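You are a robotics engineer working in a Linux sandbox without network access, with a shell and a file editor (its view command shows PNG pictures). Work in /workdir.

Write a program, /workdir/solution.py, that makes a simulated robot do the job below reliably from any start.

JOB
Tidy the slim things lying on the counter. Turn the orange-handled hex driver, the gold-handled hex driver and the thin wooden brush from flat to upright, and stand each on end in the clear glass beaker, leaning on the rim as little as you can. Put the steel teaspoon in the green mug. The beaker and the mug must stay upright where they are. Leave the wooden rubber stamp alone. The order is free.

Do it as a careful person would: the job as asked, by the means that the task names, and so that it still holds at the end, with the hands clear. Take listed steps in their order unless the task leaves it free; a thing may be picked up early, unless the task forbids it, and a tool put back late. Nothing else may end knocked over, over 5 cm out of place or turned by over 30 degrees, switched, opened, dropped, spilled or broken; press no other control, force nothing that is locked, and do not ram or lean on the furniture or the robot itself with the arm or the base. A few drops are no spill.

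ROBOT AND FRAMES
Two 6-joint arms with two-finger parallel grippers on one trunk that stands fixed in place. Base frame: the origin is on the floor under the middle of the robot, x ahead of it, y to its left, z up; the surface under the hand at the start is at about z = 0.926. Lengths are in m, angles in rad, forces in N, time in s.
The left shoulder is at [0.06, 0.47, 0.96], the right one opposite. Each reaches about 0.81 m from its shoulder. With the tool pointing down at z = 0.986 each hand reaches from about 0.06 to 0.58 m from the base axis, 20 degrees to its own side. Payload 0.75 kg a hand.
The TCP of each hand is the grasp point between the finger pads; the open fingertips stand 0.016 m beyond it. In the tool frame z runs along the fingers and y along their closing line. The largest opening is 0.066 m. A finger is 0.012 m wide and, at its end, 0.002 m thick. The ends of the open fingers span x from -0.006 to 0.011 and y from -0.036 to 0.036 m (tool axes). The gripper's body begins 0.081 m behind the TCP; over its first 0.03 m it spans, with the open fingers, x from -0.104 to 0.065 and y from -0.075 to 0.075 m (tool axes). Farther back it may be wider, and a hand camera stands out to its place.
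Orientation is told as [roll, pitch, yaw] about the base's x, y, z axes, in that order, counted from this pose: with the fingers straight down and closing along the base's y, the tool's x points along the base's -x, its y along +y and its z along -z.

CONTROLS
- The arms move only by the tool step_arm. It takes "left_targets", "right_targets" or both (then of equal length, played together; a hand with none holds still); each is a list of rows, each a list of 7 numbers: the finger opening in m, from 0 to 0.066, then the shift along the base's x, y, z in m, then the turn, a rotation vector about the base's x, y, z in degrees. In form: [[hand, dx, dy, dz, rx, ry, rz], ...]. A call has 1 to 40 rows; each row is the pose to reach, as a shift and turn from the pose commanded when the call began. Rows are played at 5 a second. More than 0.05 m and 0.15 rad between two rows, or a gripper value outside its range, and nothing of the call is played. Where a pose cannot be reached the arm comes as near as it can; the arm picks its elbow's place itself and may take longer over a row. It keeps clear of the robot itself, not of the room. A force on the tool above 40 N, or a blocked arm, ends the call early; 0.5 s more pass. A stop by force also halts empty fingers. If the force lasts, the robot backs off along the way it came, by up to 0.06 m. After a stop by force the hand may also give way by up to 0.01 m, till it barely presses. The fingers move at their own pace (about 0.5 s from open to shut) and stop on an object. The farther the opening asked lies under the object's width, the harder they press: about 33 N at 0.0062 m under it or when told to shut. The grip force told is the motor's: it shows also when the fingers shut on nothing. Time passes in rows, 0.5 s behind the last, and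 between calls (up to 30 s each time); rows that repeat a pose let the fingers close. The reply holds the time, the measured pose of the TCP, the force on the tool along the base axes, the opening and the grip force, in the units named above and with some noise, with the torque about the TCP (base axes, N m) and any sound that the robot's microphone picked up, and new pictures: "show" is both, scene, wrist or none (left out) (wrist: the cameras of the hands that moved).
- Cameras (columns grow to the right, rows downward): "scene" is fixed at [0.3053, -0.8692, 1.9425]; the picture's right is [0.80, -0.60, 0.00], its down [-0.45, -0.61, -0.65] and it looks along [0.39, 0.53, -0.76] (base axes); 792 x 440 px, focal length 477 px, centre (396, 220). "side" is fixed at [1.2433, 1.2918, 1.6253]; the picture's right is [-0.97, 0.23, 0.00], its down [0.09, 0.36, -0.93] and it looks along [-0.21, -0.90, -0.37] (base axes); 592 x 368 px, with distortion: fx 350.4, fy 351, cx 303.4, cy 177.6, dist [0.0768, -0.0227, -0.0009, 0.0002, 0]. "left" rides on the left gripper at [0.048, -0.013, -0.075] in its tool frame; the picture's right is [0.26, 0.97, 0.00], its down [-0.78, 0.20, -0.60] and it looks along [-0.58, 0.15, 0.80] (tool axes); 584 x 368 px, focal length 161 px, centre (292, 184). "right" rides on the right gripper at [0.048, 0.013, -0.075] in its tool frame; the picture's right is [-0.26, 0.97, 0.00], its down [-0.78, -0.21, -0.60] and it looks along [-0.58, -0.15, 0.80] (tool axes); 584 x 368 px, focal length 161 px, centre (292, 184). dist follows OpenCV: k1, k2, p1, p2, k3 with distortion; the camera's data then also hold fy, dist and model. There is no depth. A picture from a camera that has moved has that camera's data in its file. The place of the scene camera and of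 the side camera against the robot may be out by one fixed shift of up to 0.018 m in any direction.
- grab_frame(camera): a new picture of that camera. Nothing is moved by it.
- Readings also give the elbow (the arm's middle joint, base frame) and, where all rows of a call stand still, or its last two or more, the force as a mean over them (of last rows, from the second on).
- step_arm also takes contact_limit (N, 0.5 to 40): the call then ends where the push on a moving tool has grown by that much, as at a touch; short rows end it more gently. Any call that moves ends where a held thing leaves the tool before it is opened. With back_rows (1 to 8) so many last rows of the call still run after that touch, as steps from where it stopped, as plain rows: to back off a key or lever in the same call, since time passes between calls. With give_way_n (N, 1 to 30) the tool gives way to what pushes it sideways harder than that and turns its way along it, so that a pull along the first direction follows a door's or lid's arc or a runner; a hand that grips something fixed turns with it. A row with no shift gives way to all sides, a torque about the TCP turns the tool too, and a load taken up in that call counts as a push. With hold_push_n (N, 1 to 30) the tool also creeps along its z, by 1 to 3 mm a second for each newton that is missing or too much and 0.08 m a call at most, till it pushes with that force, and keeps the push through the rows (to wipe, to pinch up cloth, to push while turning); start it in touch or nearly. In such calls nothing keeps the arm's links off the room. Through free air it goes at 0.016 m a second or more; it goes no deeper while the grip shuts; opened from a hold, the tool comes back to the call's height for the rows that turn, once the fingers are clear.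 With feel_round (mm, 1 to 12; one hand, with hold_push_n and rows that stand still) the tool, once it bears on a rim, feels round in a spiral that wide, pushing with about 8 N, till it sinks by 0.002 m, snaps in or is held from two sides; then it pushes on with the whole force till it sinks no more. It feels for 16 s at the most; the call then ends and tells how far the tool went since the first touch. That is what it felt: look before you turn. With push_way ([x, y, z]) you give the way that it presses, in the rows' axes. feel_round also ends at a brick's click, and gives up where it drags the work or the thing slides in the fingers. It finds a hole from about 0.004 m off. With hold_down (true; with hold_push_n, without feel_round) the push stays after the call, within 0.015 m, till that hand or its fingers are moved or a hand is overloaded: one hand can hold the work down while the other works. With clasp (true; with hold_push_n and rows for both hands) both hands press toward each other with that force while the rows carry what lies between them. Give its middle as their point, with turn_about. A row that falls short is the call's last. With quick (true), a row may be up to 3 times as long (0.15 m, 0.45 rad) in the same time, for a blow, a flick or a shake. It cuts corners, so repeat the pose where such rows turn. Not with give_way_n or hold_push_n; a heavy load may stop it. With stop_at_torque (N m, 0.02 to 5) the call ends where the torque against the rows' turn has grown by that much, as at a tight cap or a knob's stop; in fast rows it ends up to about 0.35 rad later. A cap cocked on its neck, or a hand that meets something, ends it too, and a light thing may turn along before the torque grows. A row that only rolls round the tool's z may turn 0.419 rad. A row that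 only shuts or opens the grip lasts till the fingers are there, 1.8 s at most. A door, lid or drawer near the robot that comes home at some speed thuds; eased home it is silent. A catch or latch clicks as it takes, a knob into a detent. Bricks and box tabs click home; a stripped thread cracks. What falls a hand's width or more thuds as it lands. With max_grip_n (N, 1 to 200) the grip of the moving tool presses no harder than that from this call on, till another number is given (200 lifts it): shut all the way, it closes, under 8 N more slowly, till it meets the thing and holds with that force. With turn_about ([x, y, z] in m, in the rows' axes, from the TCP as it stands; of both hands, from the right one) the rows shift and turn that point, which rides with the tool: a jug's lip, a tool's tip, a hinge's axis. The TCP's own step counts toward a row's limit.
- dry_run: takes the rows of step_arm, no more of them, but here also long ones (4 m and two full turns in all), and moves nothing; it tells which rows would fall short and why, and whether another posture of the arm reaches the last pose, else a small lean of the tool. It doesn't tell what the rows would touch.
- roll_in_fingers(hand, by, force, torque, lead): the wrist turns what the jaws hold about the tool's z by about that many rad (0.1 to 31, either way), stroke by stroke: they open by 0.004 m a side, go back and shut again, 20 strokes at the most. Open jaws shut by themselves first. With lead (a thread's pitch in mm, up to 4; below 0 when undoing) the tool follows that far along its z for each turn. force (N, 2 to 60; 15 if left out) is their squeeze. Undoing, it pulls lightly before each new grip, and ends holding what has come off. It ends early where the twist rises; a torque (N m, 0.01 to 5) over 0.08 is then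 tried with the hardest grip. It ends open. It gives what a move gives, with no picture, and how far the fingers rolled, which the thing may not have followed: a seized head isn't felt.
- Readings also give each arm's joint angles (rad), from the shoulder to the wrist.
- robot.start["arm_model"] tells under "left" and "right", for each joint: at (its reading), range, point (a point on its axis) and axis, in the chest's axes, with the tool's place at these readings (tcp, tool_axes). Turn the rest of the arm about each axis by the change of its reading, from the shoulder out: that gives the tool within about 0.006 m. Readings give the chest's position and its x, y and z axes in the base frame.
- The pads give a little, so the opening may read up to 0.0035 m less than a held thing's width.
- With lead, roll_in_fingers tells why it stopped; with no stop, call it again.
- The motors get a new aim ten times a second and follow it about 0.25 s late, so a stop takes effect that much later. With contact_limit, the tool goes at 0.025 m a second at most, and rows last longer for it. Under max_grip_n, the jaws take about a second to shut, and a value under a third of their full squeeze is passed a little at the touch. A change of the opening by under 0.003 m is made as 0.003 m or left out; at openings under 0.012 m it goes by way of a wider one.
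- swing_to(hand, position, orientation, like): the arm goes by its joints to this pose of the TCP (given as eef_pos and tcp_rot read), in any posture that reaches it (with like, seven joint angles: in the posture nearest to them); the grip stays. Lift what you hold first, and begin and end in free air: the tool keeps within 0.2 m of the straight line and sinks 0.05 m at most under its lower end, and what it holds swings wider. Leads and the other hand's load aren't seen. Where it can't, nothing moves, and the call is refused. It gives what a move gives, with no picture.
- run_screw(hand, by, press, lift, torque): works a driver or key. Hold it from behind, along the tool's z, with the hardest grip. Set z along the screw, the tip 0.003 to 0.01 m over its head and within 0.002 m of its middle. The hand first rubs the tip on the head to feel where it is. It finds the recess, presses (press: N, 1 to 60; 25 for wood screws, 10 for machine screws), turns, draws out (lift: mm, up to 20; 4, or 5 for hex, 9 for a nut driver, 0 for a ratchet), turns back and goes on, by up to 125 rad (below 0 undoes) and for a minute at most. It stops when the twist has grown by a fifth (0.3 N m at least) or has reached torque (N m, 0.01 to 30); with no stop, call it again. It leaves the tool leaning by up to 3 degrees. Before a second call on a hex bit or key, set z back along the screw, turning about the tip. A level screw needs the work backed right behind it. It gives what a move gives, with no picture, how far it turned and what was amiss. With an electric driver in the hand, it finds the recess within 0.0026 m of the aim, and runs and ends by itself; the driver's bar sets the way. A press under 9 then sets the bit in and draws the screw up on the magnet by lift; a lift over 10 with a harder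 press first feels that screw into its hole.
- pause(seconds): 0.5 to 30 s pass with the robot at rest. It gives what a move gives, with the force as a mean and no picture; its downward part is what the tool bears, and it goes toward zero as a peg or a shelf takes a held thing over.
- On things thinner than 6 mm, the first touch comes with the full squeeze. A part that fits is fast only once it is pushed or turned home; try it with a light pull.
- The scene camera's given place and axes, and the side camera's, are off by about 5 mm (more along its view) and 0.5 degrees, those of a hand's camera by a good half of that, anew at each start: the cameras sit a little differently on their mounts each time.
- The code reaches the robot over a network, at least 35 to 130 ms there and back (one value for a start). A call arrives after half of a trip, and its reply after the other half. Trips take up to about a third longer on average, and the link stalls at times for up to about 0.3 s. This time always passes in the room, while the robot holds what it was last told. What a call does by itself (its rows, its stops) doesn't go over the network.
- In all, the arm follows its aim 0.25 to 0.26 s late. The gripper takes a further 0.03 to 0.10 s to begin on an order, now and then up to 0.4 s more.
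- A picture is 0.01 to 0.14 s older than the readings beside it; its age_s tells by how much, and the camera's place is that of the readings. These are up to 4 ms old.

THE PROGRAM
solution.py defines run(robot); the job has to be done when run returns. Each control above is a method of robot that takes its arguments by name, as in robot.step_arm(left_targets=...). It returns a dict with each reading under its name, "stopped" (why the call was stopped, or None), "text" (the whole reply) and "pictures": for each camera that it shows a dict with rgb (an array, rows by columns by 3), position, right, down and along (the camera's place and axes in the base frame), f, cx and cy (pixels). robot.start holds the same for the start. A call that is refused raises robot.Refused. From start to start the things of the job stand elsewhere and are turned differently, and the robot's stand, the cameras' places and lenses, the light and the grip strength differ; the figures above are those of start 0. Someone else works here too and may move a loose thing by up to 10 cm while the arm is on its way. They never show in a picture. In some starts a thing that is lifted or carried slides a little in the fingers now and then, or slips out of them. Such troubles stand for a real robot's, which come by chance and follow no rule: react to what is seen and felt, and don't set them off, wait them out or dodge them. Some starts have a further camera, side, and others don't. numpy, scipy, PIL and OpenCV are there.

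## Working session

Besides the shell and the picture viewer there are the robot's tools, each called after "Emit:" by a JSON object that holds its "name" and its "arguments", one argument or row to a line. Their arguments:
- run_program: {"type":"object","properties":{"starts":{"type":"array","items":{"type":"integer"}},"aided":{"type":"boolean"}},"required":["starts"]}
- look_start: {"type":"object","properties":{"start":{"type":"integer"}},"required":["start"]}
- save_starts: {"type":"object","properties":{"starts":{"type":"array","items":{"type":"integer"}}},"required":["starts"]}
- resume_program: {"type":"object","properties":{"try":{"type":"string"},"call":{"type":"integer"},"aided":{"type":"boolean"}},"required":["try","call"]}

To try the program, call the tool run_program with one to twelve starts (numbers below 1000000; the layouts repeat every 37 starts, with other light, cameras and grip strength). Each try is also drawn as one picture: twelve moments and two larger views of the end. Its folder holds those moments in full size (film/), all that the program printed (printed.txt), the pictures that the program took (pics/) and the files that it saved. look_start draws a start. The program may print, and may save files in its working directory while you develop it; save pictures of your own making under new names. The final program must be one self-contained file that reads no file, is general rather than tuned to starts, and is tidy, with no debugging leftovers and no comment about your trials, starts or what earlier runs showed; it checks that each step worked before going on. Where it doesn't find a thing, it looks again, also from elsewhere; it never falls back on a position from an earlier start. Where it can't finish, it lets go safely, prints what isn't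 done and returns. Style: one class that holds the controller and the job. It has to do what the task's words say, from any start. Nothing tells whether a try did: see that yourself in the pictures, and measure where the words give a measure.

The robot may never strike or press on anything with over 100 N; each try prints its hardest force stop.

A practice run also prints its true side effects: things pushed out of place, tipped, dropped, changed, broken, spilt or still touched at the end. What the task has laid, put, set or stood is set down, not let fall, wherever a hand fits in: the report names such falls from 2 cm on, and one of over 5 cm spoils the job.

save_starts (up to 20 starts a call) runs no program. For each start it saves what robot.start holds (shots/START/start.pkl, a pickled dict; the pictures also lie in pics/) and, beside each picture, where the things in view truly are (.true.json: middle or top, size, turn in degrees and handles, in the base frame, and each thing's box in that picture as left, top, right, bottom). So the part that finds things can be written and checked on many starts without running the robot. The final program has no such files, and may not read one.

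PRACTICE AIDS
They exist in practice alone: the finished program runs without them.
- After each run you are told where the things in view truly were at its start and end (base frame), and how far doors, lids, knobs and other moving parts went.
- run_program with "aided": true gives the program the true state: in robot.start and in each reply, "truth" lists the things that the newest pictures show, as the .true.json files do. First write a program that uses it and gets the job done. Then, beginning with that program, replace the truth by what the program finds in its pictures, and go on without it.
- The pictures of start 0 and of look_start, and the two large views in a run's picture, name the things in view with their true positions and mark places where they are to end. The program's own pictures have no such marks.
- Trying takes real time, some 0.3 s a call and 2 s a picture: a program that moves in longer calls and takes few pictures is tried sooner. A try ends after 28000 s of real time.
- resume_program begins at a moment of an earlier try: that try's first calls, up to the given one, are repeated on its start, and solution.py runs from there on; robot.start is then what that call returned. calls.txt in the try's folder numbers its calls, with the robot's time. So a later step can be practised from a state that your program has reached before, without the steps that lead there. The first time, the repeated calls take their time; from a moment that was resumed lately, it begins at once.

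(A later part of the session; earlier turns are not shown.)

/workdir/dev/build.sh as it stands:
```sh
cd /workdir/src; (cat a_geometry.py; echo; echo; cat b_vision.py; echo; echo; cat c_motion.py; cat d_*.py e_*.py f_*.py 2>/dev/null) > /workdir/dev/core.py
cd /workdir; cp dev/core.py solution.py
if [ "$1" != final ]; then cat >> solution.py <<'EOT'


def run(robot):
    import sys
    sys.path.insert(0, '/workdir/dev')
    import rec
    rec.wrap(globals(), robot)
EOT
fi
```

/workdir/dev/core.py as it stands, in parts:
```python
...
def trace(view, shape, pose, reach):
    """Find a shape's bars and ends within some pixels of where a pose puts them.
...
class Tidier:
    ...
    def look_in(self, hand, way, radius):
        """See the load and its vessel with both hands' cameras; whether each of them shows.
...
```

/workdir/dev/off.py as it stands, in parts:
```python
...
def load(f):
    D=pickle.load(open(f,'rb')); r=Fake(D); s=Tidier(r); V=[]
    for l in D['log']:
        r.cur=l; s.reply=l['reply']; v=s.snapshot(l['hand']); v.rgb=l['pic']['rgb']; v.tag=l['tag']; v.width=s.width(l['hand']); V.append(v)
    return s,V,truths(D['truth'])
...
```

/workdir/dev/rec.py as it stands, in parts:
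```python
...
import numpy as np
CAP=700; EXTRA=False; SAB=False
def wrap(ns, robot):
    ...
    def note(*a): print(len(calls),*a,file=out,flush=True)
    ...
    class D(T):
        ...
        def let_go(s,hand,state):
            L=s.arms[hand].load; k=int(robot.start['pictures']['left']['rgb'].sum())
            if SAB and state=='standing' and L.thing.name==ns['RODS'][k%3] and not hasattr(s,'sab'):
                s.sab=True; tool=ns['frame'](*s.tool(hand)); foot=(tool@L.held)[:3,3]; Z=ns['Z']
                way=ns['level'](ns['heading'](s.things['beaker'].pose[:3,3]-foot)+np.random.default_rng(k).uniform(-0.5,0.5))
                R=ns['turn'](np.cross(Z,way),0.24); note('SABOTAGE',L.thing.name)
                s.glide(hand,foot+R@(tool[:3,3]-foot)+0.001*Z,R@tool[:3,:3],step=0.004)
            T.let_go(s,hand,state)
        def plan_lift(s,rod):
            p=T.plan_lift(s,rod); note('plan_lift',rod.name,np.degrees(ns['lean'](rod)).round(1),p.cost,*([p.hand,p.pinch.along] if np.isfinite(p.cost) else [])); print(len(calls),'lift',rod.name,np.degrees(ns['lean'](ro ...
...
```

```bash
cd /workdir/dev && cat > t50.py <<'EOF'
import pickle,glob,sys,numpy as np
rows=[]
for d in sorted(sum([glob.glob('/workdir/runs/%s*'%a) for a in sys.argv[1:]],[])):
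    try: P=pickle.load(open(d+'/log.pkl','rb')); T=open(d+'/trace.txt').read().splitlines()
    except Exception: continue
    F=[]; 
    for l in T:
        w=l.split()
        if len(w)>3 and w[1]=='grip' and w[3]=='0.0': F.append(P['calls'][int(w[0])-1][2][w[2]+'_grip_force'])
    slips=[l.split()[0]+l.split()[2][:3] for l in T if 'slipped' in l]
    rows.append((np.median(F),d[14:],len(F),slips))
for r in sorted(rows): print('%.1f'%r[0],*r[1:])
EOF
python t50.py 023 024 025 026 027 030 | awk '{printf "%s; ", $0} NR%3==0{print ""}'
```

```text
20.0 027_start93 5 []; 20.8 026_start109 9 ['81ora', '164gol', '188gol']; 22.0 026_start111 5 []; 
22.1 027_start115 5 []; 22.1 030_start136 5 []; 22.9 024_start80 6 []; 
23.1 023_start63 6 []; 23.2 025_start87 6 []; 24.8 025_start89 5 []; 
24.9 023_start65 4 []; 25.1 030_start133 6 []; 25.3 026_start106 7 ['107gol', '153gol']; 
25.8 025_start90 7 ['179bru']; 25.9 024_start77 5 []; 25.9 025_start81 6 ['197spo', '218spo']; 
26.0 030_start138 5 []; 26.3 026_start104 9 ['57ora', '132gol', '286spo']; 26.7 025_start91 9 ['201bru', '222bru', '307spo']; 
26.8 023_start67 9 ['106gol', '238bru']; 26.9 023_start70 6 ['196bru']; 27.9 023_start69 6 []; 
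28.0 030_start139 4 []; 28.1 027_start142 6 ['292spo']; 28.8 023_start61 4 []; 
29.0 024_start76 6 []; 29.1 024_start71 4 []; 29.6 024_start78 5 []; 
29.9 025_start83 6 ['186spo', '207spo']; 30.1 024_start68 7 []; 30.1 023_start68 4 []; 
31.0 027_start95 5 []; 31.0 030_start130 6 ['62ora']; 31.1 025_start86 6 []; 
31.9 027_start114 4 []; 32.7 025_start82 6 []; 32.7 026_start103 5 []; 
32.8 026_start110 6 []; 32.8 024_start64 8 ['280spo', '336spo']; 32.8 024_start73 5 []; 
32.8 024_start75 5 ['138bru']; 32.8 026_start105 6 ['88ora']; 32.8 027_start112 4 []; 
32.9 024_start79 4 []; 32.9 030_start129 4 []; 32.9 025_start88 4 []; 
32.9 026_start108 5 []; 32.9 027_start179 5 []; 32.9 030_start134 5 []; 
33.0 023_start66 4 []; 33.0 030_start132 10 ['168gol', '196gol', '219gol', '378spo']; 33.0 023_start60 5 []; 
33.0 023_start64 19 ['58ora', '243spo', '474spo', '520spo']; 33.0 023_start96 10 ['450bru']; 33.0 024_start72 7 ['232bru']; 
33.0 025_start84 8 ['91gol']; 33.0 025_start85 5 []; 33.0 025_start92 5 ['189spo', '209spo']; 
33.0 026_start101 7 ['208bru']; 33.0 027_start113 6 []; 33.0 027_start97 5 []; 
33.0 027_start98 4 []; 33.0 030_start128 6 ['129gol']; 33.0 030_start131 5 []; 
33.1 024_start74 4 []; 33.1 023_start62 6 ['255spo']; 33.1 026_start107 5 []; 
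33.1 030_start137 11 ['127ora', '471spo', '490spo']; 33.2 027_start94 6 ['248spo']; 33.2 027_start99 6 ['227bru']; 
33.2 026_start100 7 []; 33.2 026_start102 5 []; 33.2 030_start135 5 ['57ora']; 
```

```bash
cd /workdir && python - <<'EOF'
s=open('dev/rec.py').read()
s=s.replace("CAP=700; EXTRA=False; SAB=False","CAP=700; EXTRA=False; SAB=True; TIP=True")
s=s.replace("if SAB and state=='standing' and","if SAB and (k//3)%2==0 and state=='standing' and")
s=s.replace("        def plan_lift(s,rod):","""        def look_in(s,hand,way,radius):
            L=s.arms[hand].load; k=int(robot.start['pictures']['left']['rgb'].sum()); g=np.random.default_rng(k+len(calls))
            if TIP and (k//3)%2==1 and L.thing.name in ns['RODS'] and g.random()<0.2:
                a=g.choice([-1,1])*g.uniform(0.11,0.22); note('TIP %.1f from pitch %.1f'%(np.degrees(a),np.degrees(np.arcsin(-L.held[2,0]))))
                L.held=ns['nudged'](L.held,np.array([g.normal(0,0.002),0,0,0,a,0]),L.pinch.along)
            return T.look_in(s,hand,way,radius)
        def plan_lift(s,rod):""")
open('dev/rec.py','w').write(s)
EOF
sh dev/build.sh; rm -rf src_031; cp -r src src_031
```

```text
(no output)
```

Emit:
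{"name": "run_program", "arguments": {
  "starts": [140,141,143,144,145,146,147,148,149,150,151,174],
  "aided": true
}}

```text
start 140: the program ran to its end; ended at 618 s after 341 calls; force stops 0; side effects: none; picture: runs/031_start140/film.png
truly, at the start (base frame, m): hex driver middle [0.506, 0.157, 0.934], turned 56.0 degrees; lab beaker middle [0.471, 0.036, 0.973], turned -52.0 degrees; phone stand middle [1.795, -0.259, 0.936], turned -163.0 degrees; hex driver middle [0.422, 0.25, 0.934], turned 90.0 degrees; lacquer brush middle [0.415, -0.19, 0.931], turned 0.0 degrees; teaspoon middle [0.426, -0.405, 0.933], turned -20.0 degrees; mug middle [0.514, -0.091, 0.973], turned -153.0 degrees
truly, at the end (base frame, m): hex driver middle [0.49, 0.033, 1.012], turned -167.0 degrees; lab beaker middle [0.471, 0.036, 0.973], turned -52.0 degrees; phone stand middle [1.795, -0.259, 0.936], turned -163.0 degrees; hex driver middle [0.47, 0.051, 1.012], turned -158.0 degrees; lacquer brush middle [0.465, 0.018, 1.01], turned 119.0 degrees; teaspoon middle [0.53, -0.06, 0.998], turned -84.0 degrees; mug middle [0.514, -0.091, 0.973], turned -153.0 degrees
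truly, parts that move: counter cabinet first top drawer slides from 0 (shut) to 380 (open) mm: 0 at the start, 0 to 0 on the way, 0 at the end
71 orange driver: it has slipped out of the fingers
266 spoon: no way into the mug
293 spoon: it has slipped out of the fingers
leans [('ora', 'stand', 0.4), ('gol', 'stand', 1.2), ('bru', 'stand', 0.2), ('spo', 'insid', 0.8)]

start 141: the program ran to its end; ended at 606 s after 336 calls; force stops 0; side effects: none; picture: runs/031_start141/film.png
truly, at the start (base frame, m): hex driver middle [0.539, 0.27, 0.934], turned -25.0 degrees; lab beaker middle [0.581, 0.124, 0.973], turned 121.0 degrees; phone stand middle [1.845, -0.27, 0.936], turned -7.0 degrees; hex driver middle [0.538, 0.443, 0.934], turned -152.0 degrees; lacquer brush middle [0.47, -0.099, 0.931], turned 0.0 degrees; teaspoon middle [0.586, -0.218, 0.933], turned -81.0 degrees; mug middle [0.478, 0.006, 0.973], turned -89.0 degrees
truly, at the end (base frame, m): hex driver middle [0.578, 0.106, 1.013], turned -136.0 degrees; lab beaker middle [0.581, 0.124, 0.973], turned 121.0 degrees; phone stand middle [1.845, -0.27, 0.936], turned -7.0 degrees; hex driver middle [0.595, 0.141, 1.013], turned -167.0 degrees; lacquer brush middle [0.593, 0.119, 1.002], turned -30.0 degrees; teaspoon middle [0.503, 0.031, 0.999], turned -165.0 degrees; mug middle [0.478, 0.006, 0.973], turned -89.0 degrees
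165 brush: it has slipped out of the fingers
272 lift orange driver 10.0 inf
272 lift brush 16.0 inf
272 lift orange driver 10.0 inf
272 lift brush 16.0 inf
300 spoon: it is not where it was
leans [('ora', 'stand', 10.0), ('gol', 'stand', 0.8), ('bru', 'stand', 16.0), ('spo', 'insid', 0.4)]

start 143: the program ran to its end; ended at 589 s after 308 calls; force stops 0; side effects: none; picture: runs/031_start143/film.png
truly, at the start (base frame, m): hex driver middle [0.419, 0.048, 0.934], turned 84.0 degrees; lab beaker middle [0.593, -0.04, 0.973], turned -106.0 degrees; phone stand middle [1.872, -0.607, 0.936], turned 132.0 degrees; hex driver middle [0.578, 0.217, 0.934], turned -137.0 degrees; lacquer brush middle [0.486, -0.302, 0.931], turned 180.0 degrees; teaspoon middle [0.551, -0.406, 0.933], turned -53.0 degrees; mug middle [0.527, -0.201, 0.973], turned -164.0 degrees
truly, at the end (base frame, m): hex driver middle [0.609, -0.049, 1.012], turned -75.0 degrees; lab beaker middle [0.594, -0.04, 0.973], turned -106.0 degrees; phone stand middle [1.872, -0.607, 0.936], turned 132.0 degrees; hex driver middle [0.593, -0.029, 1.012], turned -67.0 degrees; lacquer brush middle [0.585, -0.053, 1.01], turned 92.0 degrees; teaspoon middle [0.562, -0.211, 0.998], turned 141.0 degrees; mug middle [0.527, -0.201, 0.973], turned -164.0 degrees
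leans [('ora', 'stand', 0.2), ('gol', 'stand', 0.8), ('bru', 'stand', 1.0), ('spo', 'insid', 0.6)]

start 144: the program ran to its end; ended at 494 s after 273 calls; force stops 0; side effects: none; picture: runs/031_start144/film.png
truly, at the start (base frame, m): hex driver middle [0.414, 0.082, 0.934], turned 58.0 degrees; lab beaker middle [0.505, -0.063, 0.973], turned 13.0 degrees; phone stand middle [1.981, -0.575, 0.936], turned 96.0 degrees; hex driver middle [0.588, 0.143, 0.934], turned -127.0 degrees; lacquer brush middle [0.464, -0.289, 0.931], turned -7.0 degrees; teaspoon middle [0.489, -0.49, 0.933], turned -152.0 degrees; mug middle [0.463, -0.206, 0.973], turned -5.0 degrees
truly, at the end (base frame, m): hex driver middle [0.524, -0.068, 1.012], turned -155.0 degrees; lab beaker middle [0.505, -0.063, 0.973], turned 13.0 degrees; phone stand middle [1.981, -0.575, 0.936], turned 96.0 degrees; hex driver middle [0.508, -0.047, 1.012], turned -121.0 degrees; lacquer brush middle [0.493, -0.073, 1.009], turned 10.0 degrees; teaspoon middle [0.465, -0.217, 0.998], turned 149.0 degrees; mug middle [0.463, -0.206, 0.973], turned -5.0 degrees
leans [('ora', 'stand', 0.2), ('gol', 'stand', 0.4), ('bru', 'stand', 0.4), ('spo', 'insid', 0.6)]

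start 145: the program ran to its end; ended at 497 s after 299 calls; force stops 0; side effects: none; picture: runs/031_start145/film.png
truly, at the start (base frame, m): hex driver middle [0.522, 0.142, 0.934], turned -90.0 degrees; lab beaker middle [0.467, 0.074, 0.973], turned -160.0 degrees; phone stand middle [1.788, -0.42, 0.936], turned -104.0 degrees; hex driver middle [0.522, 0.307, 0.934], turned -70.0 degrees; lacquer brush middle [0.457, -0.186, 0.931], turned 160.0 degrees; teaspoon middle [0.547, -0.32, 0.933], turned 42.0 degrees; mug middle [0.505, -0.069, 0.973], turned 17.0 degrees
truly, at the end (base frame, m): hex driver middle [0.485, 0.072, 1.012], turned 160.0 degrees; lab beaker middle [0.467, 0.073, 0.973], turned -160.0 degrees; phone stand middle [1.788, -0.42, 0.936], turned -104.0 degrees; hex driver middle [0.458, 0.088, 1.012], turned -101.0 degrees; lacquer brush middle [0.457, 0.06, 1.01], turned 65.0 degrees; teaspoon middle [0.51, -0.081, 0.997], turned 162.0 degrees; mug middle [0.505, -0.069, 0.973], turned 17.0 degrees
165 lift gold driver 31.9 1.2
leans [('ora', 'stand', 0.6), ('gol', 'stand', 0.9), ('bru', 'stand', 0.4), ('spo', 'insid', 0.8)]

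start 146: the program ran to its end; ended at 607 s after 336 calls; force stops 1, the hardest at 40 N; side effects: none; picture: runs/031_start146/film.png
truly, at the start (base frame, m): hex driver middle [0.453, -0.047, 0.934], turned 7.0 degrees; lab beaker middle [0.557, -0.082, 0.973], turned 166.0 degrees; phone stand middle [1.933, -0.439, 0.936], turned 170.0 degrees; hex driver middle [0.577, 0.187, 0.934], turned 75.0 degrees; lacquer brush middle [0.441, -0.454, 0.931], turned -83.0 degrees; teaspoon middle [0.542, -0.474, 0.933], turned -42.0 degrees; mug middle [0.545, -0.211, 0.973], turned -80.0 degrees
truly, at the end (base frame, m): hex driver middle [0.571, -0.086, 1.012], turned -75.0 degrees; lab beaker middle [0.557, -0.082, 0.973], turned 166.0 degrees; phone stand middle [1.933, -0.439, 0.936], turned 170.0 degrees; hex driver middle [0.553, -0.067, 1.012], turned -150.0 degrees; lacquer brush middle [0.544, -0.093, 1.01], turned 21.0 degrees; teaspoon middle [0.558, -0.175, 0.998], turned -117.0 degrees; mug middle [0.545, -0.211, 0.973], turned -80.0 degrees
truly, parts that move: counter cabinet first top drawer slides from 0 (shut) to 380 (open) mm: 0 at the start, 0 to 0 on the way, 0 at the end
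213 brush: the right arm stopped in row 1 (right hand): the force on the tool passed its limit at 40 N (the readings are from after the stop); the command
295 spoon: it has slipped out of the fingers
leans [('ora', 'stand', 0.5), ('gol', 'stand', 0.4), ('bru', 'stand', 0.8), ('spo', 'insid', 0.7)]

start 147: the program ran to its end; ended at 488 s after 264 calls; force stops 0; side effects: none; picture: runs/031_start147/film.png
truly, at the start (base frame, m): hex driver middle [0.586, 0.157, 0.934], turned -123.0 degrees; lab beaker middle [0.528, 0.041, 0.973], turned -28.0 degrees; phone stand middle [1.892, -0.312, 0.936], turned 35.0 degrees; hex driver middle [0.449, 0.273, 0.934], turned 1.0 degrees; lacquer brush middle [0.501, -0.21, 0.931], turned 179.0 degrees; teaspoon middle [0.42, -0.273, 0.933], turned -25.0 degrees; mug middle [0.592, -0.089, 0.973], turned 96.0 degrees
truly, at the end (base frame, m): hex driver middle [0.548, 0.035, 1.012], turned -26.0 degrees; lab beaker middle [0.528, 0.041, 0.973], turned -28.0 degrees; phone stand middle [1.892, -0.312, 0.936], turned 35.0 degrees; hex driver middle [0.527, 0.054, 1.012], turned -105.0 degrees; lacquer brush middle [0.521, 0.024, 1.01], turned -114.0 degrees; teaspoon middle [0.602, -0.085, 0.998], turned -105.0 degrees; mug middle [0.592, -0.089, 0.973], turned 96.0 degrees
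truly, parts that move: counter cabinet first top drawer slides from 0 (shut) to 380 (open) mm: 0 at the start, 0 to 0 on the way, 0 at the end
51 orange driver: it is not where it was
leans [('ora', 'stand', 0.1), ('gol', 'stand', 0.5), ('bru', 'stand', 0.2), ('spo', 'insid', 0.2)]

start 148: the program ran to its end; ended at 523 s after 279 calls; force stops 0; side effects: none; picture: runs/031_start148/film.png
truly, at the start (base frame, m): hex driver middle [0.569, 0.173, 0.934], turned 116.0 degrees; lab beaker middle [0.531, 0.065, 0.973], turned 107.0 degrees; phone stand middle [1.922, -0.459, 0.936], turned 171.0 degrees; hex driver middle [0.559, 0.346, 0.934], turned 87.0 degrees; lacquer brush middle [0.488, -0.171, 0.931], turned -165.0 degrees; teaspoon middle [0.476, -0.318, 0.933], turned -44.0 degrees; mug middle [0.447, -0.069, 0.973], turned 177.0 degrees
truly, at the end (base frame, m): hex driver middle [0.553, 0.066, 1.013], turned 152.0 degrees; lab beaker middle [0.531, 0.065, 0.973], turned 107.0 degrees; phone stand middle [1.922, -0.459, 0.936], turned 171.0 degrees; hex driver middle [0.527, 0.08, 1.012], turned -156.0 degrees; lacquer brush middle [0.537, 0.059, 1.009], turned 35.0 degrees; teaspoon middle [0.46, -0.046, 0.998], turned -78.0 degrees; mug middle [0.447, -0.069, 0.973], turned 177.0 degrees
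truly, parts that move: counter cabinet first top drawer slides from 0 (shut) to 380 (open) mm: 0 at the start, 0 to 0 on the way, 0 at the end
43 orange driver: it is not where it was
170 brush: it has slipped out of the fingers
247 lift brush 16.8 inf
247 lift brush 16.8 inf
277 lift brush 16.8 inf
277 lift brush 16.8 inf
leans [('ora', 'stand', 0.7), ('gol', 'stand', 0.2), ('bru', 'stand', 16.8), ('spo', 'insid', 0.7)]

start 149: the program ran to its end; ended at 509 s after 262 calls; force stops 0; side effects: none; picture: runs/031_start149/film.png
truly, at the start (base frame, m): hex driver middle [0.455, 0.2, 0.934], turned 84.0 degrees; lab beaker middle [0.511, 0.083, 0.973], turned 15.0 degrees; phone stand middle [1.913, -0.278, 0.936], turned -170.0 degrees; hex driver middle [0.499, 0.301, 0.934], turned 49.0 degrees; lacquer brush middle [0.473, -0.177, 0.931], turned -167.0 degrees; teaspoon middle [0.532, -0.298, 0.933], turned -93.0 degrees; mug middle [0.487, -0.058, 0.973], turned -8.0 degrees
truly, at the end (base frame, m): hex driver middle [0.53, 0.079, 1.012], turned 136.0 degrees; lab beaker middle [0.511, 0.083, 0.973], turned 15.0 degrees; phone stand middle [1.913, -0.278, 0.936], turned -170.0 degrees; hex driver middle [0.512, 0.1, 1.012], turned -149.0 degrees; lacquer brush middle [0.5, 0.071, 1.01], turned -39.0 degrees; teaspoon middle [0.492, -0.056, 0.998], turned 173.0 degrees; mug middle [0.487, -0.058, 0.973], turned -8.0 degrees
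truly, parts that move: counter cabinet first top drawer slides from 0 (shut) to 380 (open) mm: 0 at the start, 0 to 0 on the way, 0 at the end
82 lift orange driver 29.5 0.9
leans [('ora', 'stand', 0.1), ('gol', 'stand', 0.5), ('bru', 'stand', 0.5), ('spo', 'insid', 0.7)]

start 150: the program ran to its end; ended at 581 s after 327 calls; force stops 0; side effects: none; picture: runs/031_start150/film.png
truly, at the start (base frame, m): hex driver middle [0.459, 0.055, 0.934], turned -150.0 degrees; lab beaker middle [0.587, 0.052, 0.973], turned -21.0 degrees; phone stand middle [1.91, -0.377, 0.936], turned 91.0 degrees; hex driver middle [0.533, 0.299, 0.934], turned 146.0 degrees; lacquer brush middle [0.486, -0.238, 0.931], turned -27.0 degrees; teaspoon middle [0.552, -0.321, 0.933], turned 178.0 degrees; mug middle [0.584, -0.103, 0.973], turned -78.0 degrees
truly, at the end (base frame, m): hex driver middle [0.604, 0.045, 1.012], turned -106.0 degrees; lab beaker middle [0.587, 0.052, 0.973], turned -21.0 degrees; phone stand middle [1.91, -0.377, 0.936], turned 91.0 degrees; hex driver middle [0.591, 0.069, 1.012], turned -150.0 degrees; lacquer brush middle [0.578, 0.037, 1.01], turned -158.0 degrees; teaspoon middle [0.603, -0.09, 0.998], turned 178.0 degrees; mug middle [0.584, -0.103, 0.973], turned -78.0 degrees
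truly, parts that move: counter cabinet first top drawer slides from 0 (shut) to 380 (open) mm: 0 at the start, 0 to 0 on the way, 0 at the end
leans [('ora', 'stand', 0.4), ('gol', 'stand', 0.3), ('bru', 'stand', 1.0), ('spo', 'insid', 0.5)]

start 151: the program ran to its end; ended at 495 s after 248 calls; force stops 0; side effects: none; picture: runs/031_start151/film.png
truly, at the start (base frame, m): hex driver middle [0.468, 0.131, 0.934], turned 40.0 degrees; lab beaker middle [0.602, 0.019, 0.973], turned -152.0 degrees; phone stand middle [1.868, -0.408, 0.936], turned 82.0 degrees; hex driver middle [0.545, 0.375, 0.934], turned 3.0 degrees; lacquer brush middle [0.492, -0.12, 0.931], turned 177.0 degrees; teaspoon middle [0.498, -0.233, 0.933], turned 117.0 degrees; mug middle [0.478, -0.023, 0.973], turned -106.0 degrees
truly, at the end (base frame, m): hex driver middle [0.618, 0.013, 1.012], turned -150.0 degrees; lab beaker middle [0.602, 0.019, 0.973], turned -152.0 degrees; phone stand middle [1.868, -0.408, 0.936], turned 82.0 degrees; hex driver middle [0.599, 0.034, 1.012], turned -149.0 degrees; lacquer brush middle [0.588, 0.005, 1.01], turned -40.0 degrees; teaspoon middle [0.484, 0.019, 0.999], turned -92.0 degrees; mug middle [0.478, -0.023, 0.973], turned -106.0 degrees
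leans [('ora', 'stand', 0.6), ('gol', 'stand', 0.8), ('bru', 'stand', 0.5), ('spo', 'insid', 0.6)]

start 174: the program ran to its end; ended at 662 s after 380 calls; force stops 0; side effects: none; picture: runs/031_start174/film.png
truly, at the start (base frame, m): hex driver middle [0.652, 0.042, 0.934], turned 132.0 degrees; lab beaker middle [0.49, -0.146, 0.973], turned 89.0 degrees; phone stand middle [1.966, -0.422, 0.936], turned -87.0 degrees; hex driver middle [0.617, 0.212, 0.934], turned -90.0 degrees; lacquer brush middle [0.636, -0.291, 0.931], turned -27.0 degrees; teaspoon middle [0.536, -0.436, 0.933], turned 18.0 degrees; mug middle [0.676, -0.173, 0.973], turned -2.0 degrees
truly, at the end (base frame, m): hex driver middle [0.489, -0.128, 1.012], turned -78.0 degrees; lab beaker middle [0.49, -0.146, 0.973], turned 89.0 degrees; phone stand middle [1.966, -0.422, 0.936], turned -87.0 degrees; hex driver middle [0.507, -0.152, 1.012], turned 7.0 degrees; lacquer brush middle [0.479, -0.156, 1.01], turned -54.0 degrees; teaspoon middle [0.68, -0.154, 1.001], turned -144.0 degrees; mug middle [0.676, -0.173, 0.973], turned -2.0 degrees
187 lift gold driver 31.3 1.0
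leans [('ora', 'stand', 1.3), ('gol', 'stand', 1.0), ('bru', 'stand', 0.2), ('spo', 'insid', 0.2)]
```

```bash
cd /workdir; for d in runs/031_*; do echo == $d; grep -A8 -E "TIP " $d/trace.txt | grep -E "TIP|measure" | cut -c1-150 | awk '/TIP/{print; n=0; next} n<2{print; n++}'; grep -E "SABOT|plan_lift|inspect.*False" $d/trace.txt | cut -c1-150; done; python - <<'EOF'
import pickle,glob
for d in sorted(glob.glob('/workdir/runs/031*')):
    P=pickle.load(open(d+'/log.pkl','rb')); T=[r['truth'] for n,k,r,e in P['calls'] if r and r.get('truth')][-1]
    print(d[-8:],[(t['name'][:3],t['tilt'],t['foot_top_z']) for t in T if t['name'][:3] in('hex','lac')])
EOF
```

```text
== runs/031_start140
100 TIP -6.6 from pitch 29.2
102 #47 measure orange driver True [] tip in thing [118.9   0.3  -4.8] pitch 29.2 yaw -0.8 foot [  9.2  -0.2 111.3] lean [-0.1  0.2]
104 #49 measure orange driver True [] tip in thing [ 1.194e+02 -1.000e-01 -4.400e+00] pitch 29.2 yaw -0.7 foot [  9.5  -0.3 111.2] lean [-0.2  0.2]
117 TIP -8.1 from pitch 29.0
119 #65 measure orange driver True [] tip in thing [118.6  -0.5  -4.9] pitch 28.3 yaw -0.4 foot [18.6 -1.1  5.2] lean [-0.2 -0.5]
121 #67 measure orange driver True [] tip in thing [119.1  -0.6  -6.4] pitch 28.3 yaw -0.3 foot [19.3 -0.4  5.4] lean [-0.3 -0.3]
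159 TIP 9.2 from pitch 21.8
161 #91 measure gold driver True [] tip in thing [118.1  -1.4  -6.1] pitch 21.7 yaw 0.8 foot [-3.2 17.2 57.7] lean [-0.7 -0.3]
163 #93 measure gold driver True [] tip in thing [120.5  -1.5  -6.2] pitch 21.4 yaw 1.1 foot [-3.5 17.1 58.1] lean [-0.5 -0.1]
219 TIP -9.1 from pitch 5.9
221 #142 measure brush True [] tip in thing [122.6   0.4  -4.4] pitch 5.8 yaw -0.1 foot [ -8.8 -14.1  54.6] lean [ 0.3 -0. ]
223 #144 measure brush True [] tip in thing [123.4  -0.   -4.5] pitch 5.5 yaw -0.4 foot [ -9.8 -14.1  54.5] lean [ 0.6 -0.2]
== runs/031_start141
253 SABOTAGE brush
272 plan_lift orange driver 10.0 inf
272 plan_lift brush 16.0 inf
272 plan_lift orange driver 10.0 inf
272 plan_lift brush 16.0 inf
== runs/031_start143
146 TIP -10.3 from pitch 22.0
148 #72 measure gold driver True [] tip in thing [118.8   0.4  -5.5] pitch 27.1 yaw -0.2 foot [-67.4 -17.4 106.5] lean [-4.3 -1.7]
150 #74 measure gold driver True [] tip in thing [117.1   0.6  -5.1] pitch 27.1 yaw -0.1 foot [-67.  -17.4 106.3] lean [-4.3 -1.5]
219 TIP 10.6 from pitch 29.5
221 #131 measure brush True [] tip in thing [120.7   0.7   0.5] pitch 29.9 yaw 0.2 foot [-50.1 -66.6 109.7] lean [-0.7  0.1]
226 #133 measure brush True [] tip in thing [122.4  -0.3  -0.9] pitch 29.8 yaw -0.1 foot [-52.  -67.9 109.8] lean [-0.5 -0.1]
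242 TIP 8.4 from pitch 31.5
244 #151 measure brush True [] tip in thing [121.5  -0.5  -2.6] pitch 31.0 yaw -0.5 foot [-11.4  -9.9  54.9] lean [-0.1  0.4]
246 #153 measure brush True [] tip in thing [122.   -1.6  -2.8] pitch 31.2 yaw -0.7 foot [-11.3  -9.6  54.6] lean [-0.1  0.1]
248 TIP 12.3 from pitch 31.2
250 #157 measure brush True [] tip in thing [119.9   0.9  -2.4] pitch 33.2 yaw -2.0 foot [-10.5  -8.4  18.6] lean [-0.3 -2.2]
255 #159 measure brush True [] tip in thing [121.7   0.5  -0.2] pitch 30.6 yaw -1.9 foot [-12.4 -11.   18.7] lean [ 1.  -0.5]
== runs/031_start144
73 TIP -11.5 from pitch 21.7
75 #39 measure orange driver True [] tip in thing [122.4  -2.6  -3.1] pitch 22.0 yaw 1.1 foot [ 8.4 -4.9 75.5] lean [0.8 0.9]
77 #41 measure orange driver True [] tip in thing [122.6  -2.1  -4.1] pitch 22.5 yaw 0.9 foot [ 8.4 -5.  76.3] lean [0.3 1.4]
== runs/031_start145
155 SABOTAGE gold driver
165 plan_lift gold driver 31.9 1.1533930198068638 right 0.122
== runs/031_start146
154 TIP -10.3 from pitch 18.6
156 #78 measure gold driver True [] tip in thing [121.4  -0.5  -8.9] pitch 18.0 yaw -1.5 foot [-13.4   4.8 111.1] lean [ 0.3 -0.4]
158 #80 measure gold driver True [] tip in thing [121.1  -1.   -9.3] pitch 18.2 yaw -0.9 foot [-11.9   5.3 110. ] lean [-0.2 -0.5]
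172 TIP -10.5 from pitch 18.7
174 #92 measure gold driver True [] tip in thing [118.6  -0.5  -8.1] pitch 18.6 yaw -2.1 foot [-5.5 14.8 17.3] lean [0.7 0.2]
176 #94 measure gold driver True [] tip in thing [122.5  -0.5  -8.4] pitch 17.6 yaw -0.9 foot [-3.7 18.8 17.9] lean [-0.1 -1.1]
178 TIP -12.4 from pitch 17.6
180 #98 measure gold driver True [] tip in thing [119.7   0.   -8.8] pitch 17.7 yaw -2.6 foot [-7.4 14.8 17.7] lean [1.7 0.7]
182 #100 measure gold driver True [] tip in thing [119.9  -1.6  -8.6] pitch 17.5 yaw -0.4 foot [-2.5 17.9 16.3] lean [-0.  -0.6]
241 TIP -12.1 from pitch 13.9
243 #133 measure brush True [] tip in thing [ 1.219e+02 -1.000e-01 -3.300e+00] pitch 13.9 yaw -0.7 foot [-10.7 -13.3  71.8] lean [0.  0.4]
245 #135 measure brush True [] tip in thing [123.1  -0.9  -2.5] pitch 13.9 yaw -0.9 foot [-11.1 -13.1  71.8] lean [0.  0.1]
== runs/031_start147
116 TIP -7.3 from pitch 14.4
118 #60 measure orange driver True [] tip in thing [119.5  -1.1  -7.1] pitch 15.6 yaw -0.2 foot [15.  -1.1 16.1] lean [-0.  -1.3]
120 #62 measure orange driver True [] tip in thing [122.3   0.5  -7.1] pitch 14.8 yaw -0.3 foot [14.7 -1.8 17. ] lean [ 0.2 -0.8]
151 TIP 9.5 from pitch 22.9
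153 #82 measure gold driver True [] tip in thing [121.5  -0.5  -8.6] pitch 22.1 yaw 0.5 foot [ -8.   10.9 109.9] lean [0.8 0.1]
155 #84 measure gold driver True [] tip in thing [122.6  -0.5  -8.4] pitch 22.0 yaw 0.7 foot [ -7.8  10.2 111.4] lean [0.8 0.5]
== runs/031_start148
222 SABOTAGE brush
237 #142 inspect orange driver False [] [0.5447 0.0656 0.933 ] [-0.001  0.012  1.   ]
247 plan_lift brush 16.8 inf
247 plan_lift brush 16.8 inf
277 plan_lift brush 16.8 inf
277 plan_lift brush 16.8 inf
== runs/031_start149
74 SABOTAGE orange driver
82 plan_lift orange driver 29.5 0.8644770844359713 left 0.122
== runs/031_start150
91 TIP -11.5 from pitch 14.5
93 #38 measure orange driver True [] tip in thing [120.7   0.3  -8.2] pitch 14.8 yaw 0.3 foot [-59.8  18.1 103.1] lean [ 0.3 -0. ]
96 #40 measure orange driver True [] tip in thing [121.2   0.8  -9.2] pitch 14.7 yaw 0.5 foot [-60.4  18.4 100.9] lean [ 0.5 -0. ]
102 TIP -7.3 from pitch 14.3
104 #48 measure orange driver True [] tip in thing [120.2   0.8  -9.4] pitch 14.5 yaw 0.0 foot [11.3 -2.1 72.7] lean [-0.2 -0.1]
106 #50 measure orange driver True [] tip in thing [123.7   0.9  -9.1] pitch 14.7 yaw -0.7 foot [12.7 -1.6 73. ] lean [-0.8 -0.4]
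145 TIP 8.9 from pitch 22.0
147 #78 measure gold driver True [] tip in thing [122.2   1.2  -6.2] pitch 22.0 yaw 0.5 foot [-40.5  72.8 105.1] lean [ 0.3 -0.1]
149 #80 measure gold driver True [] tip in thing [ 1.221e+02  1.000e-01 -7.400e+00] pitch 22.6 yaw 0.2 foot [-40.1  72.8 105.4] lean [-0.3  0.3]
151 TIP 6.6 from pitch 22.6
153 #84 measure gold driver True [] tip in thing [120.9   0.6  -6.6] pitch 21.7 yaw 0.7 foot [ -8.7  10.8 111.4] lean [ 1.1 -0.9]
155 #86 measure gold driver True [] tip in thing [122.6   0.4  -7.4] pitch 22.2 yaw 0.6 foot [ -8.3  10.5 112.5] lean [ 0.6 -0.4]
172 TIP -10.4 from pitch 22.5
174 #106 measure gold driver True [] tip in thing [121.9  -0.2  -7.3] pitch 21.8 yaw 0.8 foot [ 1.1 16.8  5.5] lean [0.5 0.5]
176 #108 measure gold driver True [] tip in thing [119.6   2.6  -6.8] pitch 21.5 yaw 0.1 foot [-0.1 16.1  7.9] lean [0. 0.]
222 TIP -11.1 from pitch -1.2
224 #135 measure brush True [] tip in thing [128.5  -0.2  -6. ] pitch -1.0 yaw -0.3 foot [-12.8 -10.3  52.5] lean [0.1 0.1]
226 #137 measure brush True [] tip in thing [123.3  -0.2  -6.4] pitch -1.1 yaw -0.8 foot [-14.1 -10.2  54.6] lean [0.5 0. ]
== runs/031_start151
62 TIP 7.1 from pitch 7.1
64 #36 measure orange driver True [] tip in thing [124.3  -0.5  -6. ] pitch 7.1 yaw -0.7 foot [ 11.4  -3.  108.7] lean [ 0.1 -0.3]
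66 #38 measure orange driver True [] tip in thing [124.4  -1.6  -7.1] pitch 6.8 yaw -1.1 foot [  9.4  -3.8 109.5] lean [0.7 0.1]
73 TIP 11.0 from pitch 8.0
75 #46 measure orange driver True [] tip in thing [126.7  -2.7 -10. ] pitch 7.5 yaw 0.2 foot [17.5 -3.2 55. ] lean [-0.3 -0.8]
78 #48 measure orange driver True [] tip in thing [122.3  -0.8  -7.4] pitch 6.9 yaw -0.6 foot [16.3 -6.2 58.3] lean [ 0.7 -0.9]
83 TIP -10.8 from pitch 6.8
85 #56 measure orange driver True [] tip in thing [120.2  -1.7  -7. ] pitch 6.6 yaw -0.2 foot [17.6 -4.2  8. ] lean [-0.3 -0. ]
87 #58 measure orange driver True [] tip in thing [121.4  -0.4  -6.3] pitch 6.5 yaw -0.4 foot [16.4 -5.4  6.6] lean [0.2 0.4]
112 TIP 12.3 from pitch 14.5
114 #70 measure gold driver True [] tip in thing [121.7  -0.3  -7.2] pitch 14.4 yaw -0.3 foot [-41.9  72.7 107.5] lean [-0.4 -0.5]
116 #72 measure gold driver True [] tip in thing [ 1.222e+02 -1.000e-01 -6.700e+00] pitch 12.9 yaw -0.1 foot [-44.2  75.1 108.9] lean [ 0.4 -1.7]
118 TIP -6.8 from pitch 12.9
120 #76 measure gold driver True [] tip in thing [120.6  -1.   -9. ] pitch 16.6 yaw 0.8 foot [ -7.8   0.7 111.4] lean [-1.1  3.6]
124 #80 measure gold driver True [] tip in thing [120.3  -1.5  -9.1] pitch 16.6 yaw 1.0 foot [ -9.6   6.9 106.4] lean [ 0.1 -0.2]
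135 TIP 10.2 from pitch 15.9
137 #92 measure gold driver True [] tip in thing [120.9  -0.9  -8.4] pitch 15.4 yaw 0.5 foot [-1.9 16.6 57.9] lean [-0.7 -1. ]
140 #94 measure gold driver True [] tip in thing [121.5  -2.4  -7.6] pitch 15.0 yaw 1.0 foot [-1.4 15.4 64.6] lean [-0.8 -0.6]
== runs/031_start174
177 SABOTAGE gold driver
187 plan_lift gold driver 31.3 1.034847387255036 right 0.122
start140 [('hex', 90, [0.93, 1.095]), ('hex', 90, [0.93, 1.095]), ('lac', 90, [0.93, 1.089])]
start141 [('hex', 87, [0.929, 1.096]), ('hex', 93, [0.93, 1.096]), ('lac', 61, [0.93, 1.075])]
start143 [('hex', 90, [0.93, 1.095]), ('hex', 90, [0.93, 1.095]), ('lac', 90, [0.93, 1.089])]
start144 [('hex', 90, [0.93, 1.095]), ('hex', 90, [0.93, 1.095]), ('lac', 90, [0.93, 1.089])]
start145 [('hex', 90, [0.93, 1.095]), ('hex', 90, [0.93, 1.095]), ('lac', 90, [0.93, 1.089])]
start146 [('hex', 90, [0.93, 1.095]), ('hex', 90, [0.93, 1.095]), ('lac', 90, [0.93, 1.089])]
start147 [('hex', 90, [0.93, 1.095]), ('hex', 90, [0.93, 1.095]), ('lac', 91, [0.93, 1.089])]
start148 [('hex', 93, [0.93, 1.096]), ('hex', 90, [0.93, 1.095]), ('lac', 76, [0.93, 1.087])]
start149 [('hex', 90, [0.93, 1.095]), ('hex', 90, [0.93, 1.095]), ('lac', 90, [0.93, 1.089])]
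start150 [('hex', 90, [0.93, 1.095]), ('hex', 90, [0.93, 1.095]), ('lac', 90, [0.93, 1.089])]
start151 [('hex', 90, [0.93, 1.095]), ('hex', 90, [0.93, 1.095]), ('lac', 90, [0.93, 1.089])]
start174 [('hex', 90, [0.93, 1.095]), ('hex', 90, [0.93, 1.095]), ('lac', 90, [0.93, 1.089])]
```

```bash
cd /workdir && grep -v "locate beaker" runs/031_start146/trace.txt | cut -c1-250 | awk '$1>=185 && $1<=235'; grep -v "locate beaker" runs/031_start140/trace.txt | cut -c1-200 | awk '$1>=245 && $1<=300'
```

```text
185 #104 measure gold driver True [] tip in thing [119.3  -1.4  -8.4] pitch 17.3 yaw -0.4 foot [-4.1 14.6  7.1] lean [-0.2  0.1]
187 grip left 0.0146 0.0146 tipz 122.8
188 glide left [ 0.529 -0.012  1.068] err [ 1.3 -0.4 -1. ] [ 0.2 -0.2  0.1] tipz 138.7 F [16.5, -15.9, -4.0]
192 #108 inspect gold driver True [] foot [-3.3 15.3  6.3] lean [ 0.3 -0.9]
196 #112 inspect orange driver True [] foot [14.8 -3.4  5.8] lean [0.7 0.4]
196 plan brush right 1.0 s123 p30 r0  
201 grip left 0.066 0.0655 tipz 280.8
202 grip right 0.026 0.0255 tipz 202.5
204 #114 locate brush True [] [ 0.4425 -0.3737  0.9315] [ 0.121 -0.993  0.   ]
206 glide right [ 0.46  -0.515  0.959] err [-0.7  1.  -1.2] [0.4 0.3 0. ] tipz 18.7 F [0.4, -1.6, 3.7]
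207 #116 locate brush True [] [ 0.4424 -0.3744  0.9315] [ 0.121 -0.993  0.   ]
208 grip right 0.024 0.0255 tipz 18.5
210 glide right [ 0.459 -0.508  0.945] err [-0.3  0.2  1.2] [-0.1 -0.1  0.3] tipz 7.1 F [15.3, -5.0, -2.2]
212 glide right [ 0.458 -0.506  0.939] err [-0.5 -2.1  5.1] [-0.3 -0.7 -0.3] tipz 4.5 F [5.5, -9.0, 25.6]
213 PRINT brush: the right arm stopped in row 1 (right hand): the force on the tool passed its limit at 40 N (the readings are from after the stop); the commanded pose is now the measured one
215 grip right 0.0279 0.0281 tipz 5.2
216 glide right [ 0.46  -0.532  0.985] err [ 0.2 -1.7 -0.8] [-0.3  0.1 -0.1] tipz 45.2 F [-14.6, 7.0, -3.2]
216 plan brush right 1.5 s123 p15 r0  
217 grip left 0.066 0.0655 tipz 280.6
218 grip right 0.026 0.0252 tipz 46.1
220 #118 locate brush True [] [ 0.4442 -0.3739  0.9315] [ 0.102 -0.995  0.   ]
222 glide right [ 0.458 -0.507  0.962] err [-0.1 -0.5 -1.5] [-0.1  0.2 -0.1] tipz 19.1 F [-11.6, 2.4, -2.3]
223 #120 locate brush True [] [ 0.4439 -0.3746  0.9315] [ 0.106 -0.994  0.   ]
224 grip right 0.024 0.0252 tipz 19.1
226 glide right [ 0.458 -0.504  0.947] err [-1.   0.7 -0.3] [ 0.1 -0.2  0.2] tipz 4.9 F [16.4, -4.2, 0.1]
228 glide right [ 0.458 -0.503  0.94 ] err [-0.3 -1.2  4.5] [-0.2 -0.3 -0.5] tipz 2.7 F [-0.4, -4.6, 22.1]
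229 grip right 0.0 0.0127 tipz 3.1
230 glide right [ 0.458 -0.508  0.987] err [0.1 0.  1.5] [-0.2 -0.3  0.2] tipz 47.1 F [1.6, 1.1, -7.7]
235 #124 measure brush True [] tip in thing [122.   -0.   -2.9] pitch 13.8 yaw -0.4 foot [-77.6 -34.8 106.6] lean [ 1.3 -0.2]
245 #165 inspect gold driver True [] foot [-3.3 19.3  6.3] lean [ 0.2 -0.8]
245 plan spoon right 2.3 s98 p15 r0  
248 grip left 0.066 0.0659 tipz 277.0
249 grip right 0.026 0.0248 tipz 169.1
251 #167 locate spoon True [] [ 0.4962 -0.4268  0.933 ] [-0.939  0.345  0.   ]
253 glide right [ 0.394 -0.389  0.962] err [0.6 0.1 0. ] [ 0.3 -0.1 -0.2] tipz 20.6 F [11.8, 4.9, 0.2]
254 #169 locate spoon True [] [ 0.4963 -0.4264  0.933 ] [-0.941  0.34   0.   ]
255 grip right 0.017 0.0169 tipz 20.0
257 glide right [ 0.397 -0.391  0.947] err [1.4 0.4 2.1] [ 0.1 -0.9  0.2] tipz 7.3 F [1.3, 1.8, -8.8]
259 glide right [ 0.398 -0.391  0.94 ] err [1.3 1.6 1.8] [ 0.2 -0.3 -0.2] tipz 0.1 F [-15.2, -0.2, 4.7]
260 grip right 0.0 0.0068 tipz -0.1
261 glide right [ 0.394 -0.389  0.987] err [ 1.7  0.7 -0. ] [ 0.  -0.7  0.3] tipz 45.7 F [1.6, -0.3, -8.3]
262 glide right [ 0.428 -0.389  0.987] err [ 0.5  1.  -1.5]  tipz 44.2 F [-12.0, -3.3, -4.4]
266 #172 locate mug True [] [ 0.5351 -0.0809  0.926 ] [-0.924 -0.383  0.   ]
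266 #173 measure spoon True [] tip in thing [89.6 -0.2 -7.6] pitch 19.2 yaw 0.6 foot [  1.2 -65.7 112. ] lean [-0.5 -3.7]
266 PRINT spoon: no way into the mug
273 glide right [ 0.474 -0.254  0.953] err [-1.2  0.5  0.9] [ 0.  -0.  -0.1] tipz 11.8 F [17.7, 6.8, -0.8]
275 glide right [ 0.472 -0.253  0.943] err [-0.9 -0.3 -1.7] [-0.1  0.1 -0.1] tipz -0.4 F [3.5, -0.2, 5.7]
277 grip right 0.0185 0.0184 tipz -0.4
278 glide right [ 0.483 -0.258  0.99 ] err [-0.3 -0.8  0.2] [-0.1 -0.1 -0. ] tipz 48.7 F [-21.0, -7.7, -5.8]
279 #176 locate spoon True [] [ 0.375 -0.214  0.933] [ 0.924 -0.383  0.   ]
279 plan spoon right 3.3 s98 p15 r0  
280 grip left 0.066 0.0659 tipz 280.5
281 grip right 0.026 0.0263 tipz 47.5
283 #178 locate spoon True [] [ 0.3747 -0.2147  0.933 ] [ 0.927 -0.375  0.   ]
285 glide right [ 0.476 -0.256  0.962] err [ 0.1 -0.2  1. ] [ 0.1 -0.4  0.7] tipz 21.5 F [-17.4, -6.9, -4.5]
286 #180 locate spoon True [] [ 0.3748 -0.2144  0.933 ] [ 0.925 -0.38   0.   ]
287 grip right 0.017 0.0173 tipz 20.7
289 glide right [ 0.472 -0.254  0.947] err [0.3 0.2 1.2] [ 0.3 -0.3 -0.1] tipz 6.3 F [-14.9, -7.4, -2.8]
291 glide right [ 0.471 -0.254  0.94 ] err [ 0.7 -0.3  1.5] [ 0.1 -0.4  0.1] tipz -0.3 F [-14.0, -8.1, 1.1]
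292 grip right 0.0 0.0065 tipz 0.2
293 PRINT spoon: it has slipped out of the fingers
295 grip right 0.013 0.013 tipz 38.6
296 glide right [ 0.476 -0.256  0.987] err [ 0.8 -0.3  0.1] [ 0.  -0.4 -0.1] tipz 45.7 F [-18.5, -7.9, -5.8]
298 #182 locate spoon True [] [ 0.3966 -0.222   0.933 ] [ 0.92  -0.391  0.   ]
300 #184 locate spoon True [] [ 0.3968 -0.2159  0.933 ] [ 0.901 -0.434  0.   ]
300 plan spoon right 3.9 s98 p15 r0  
```

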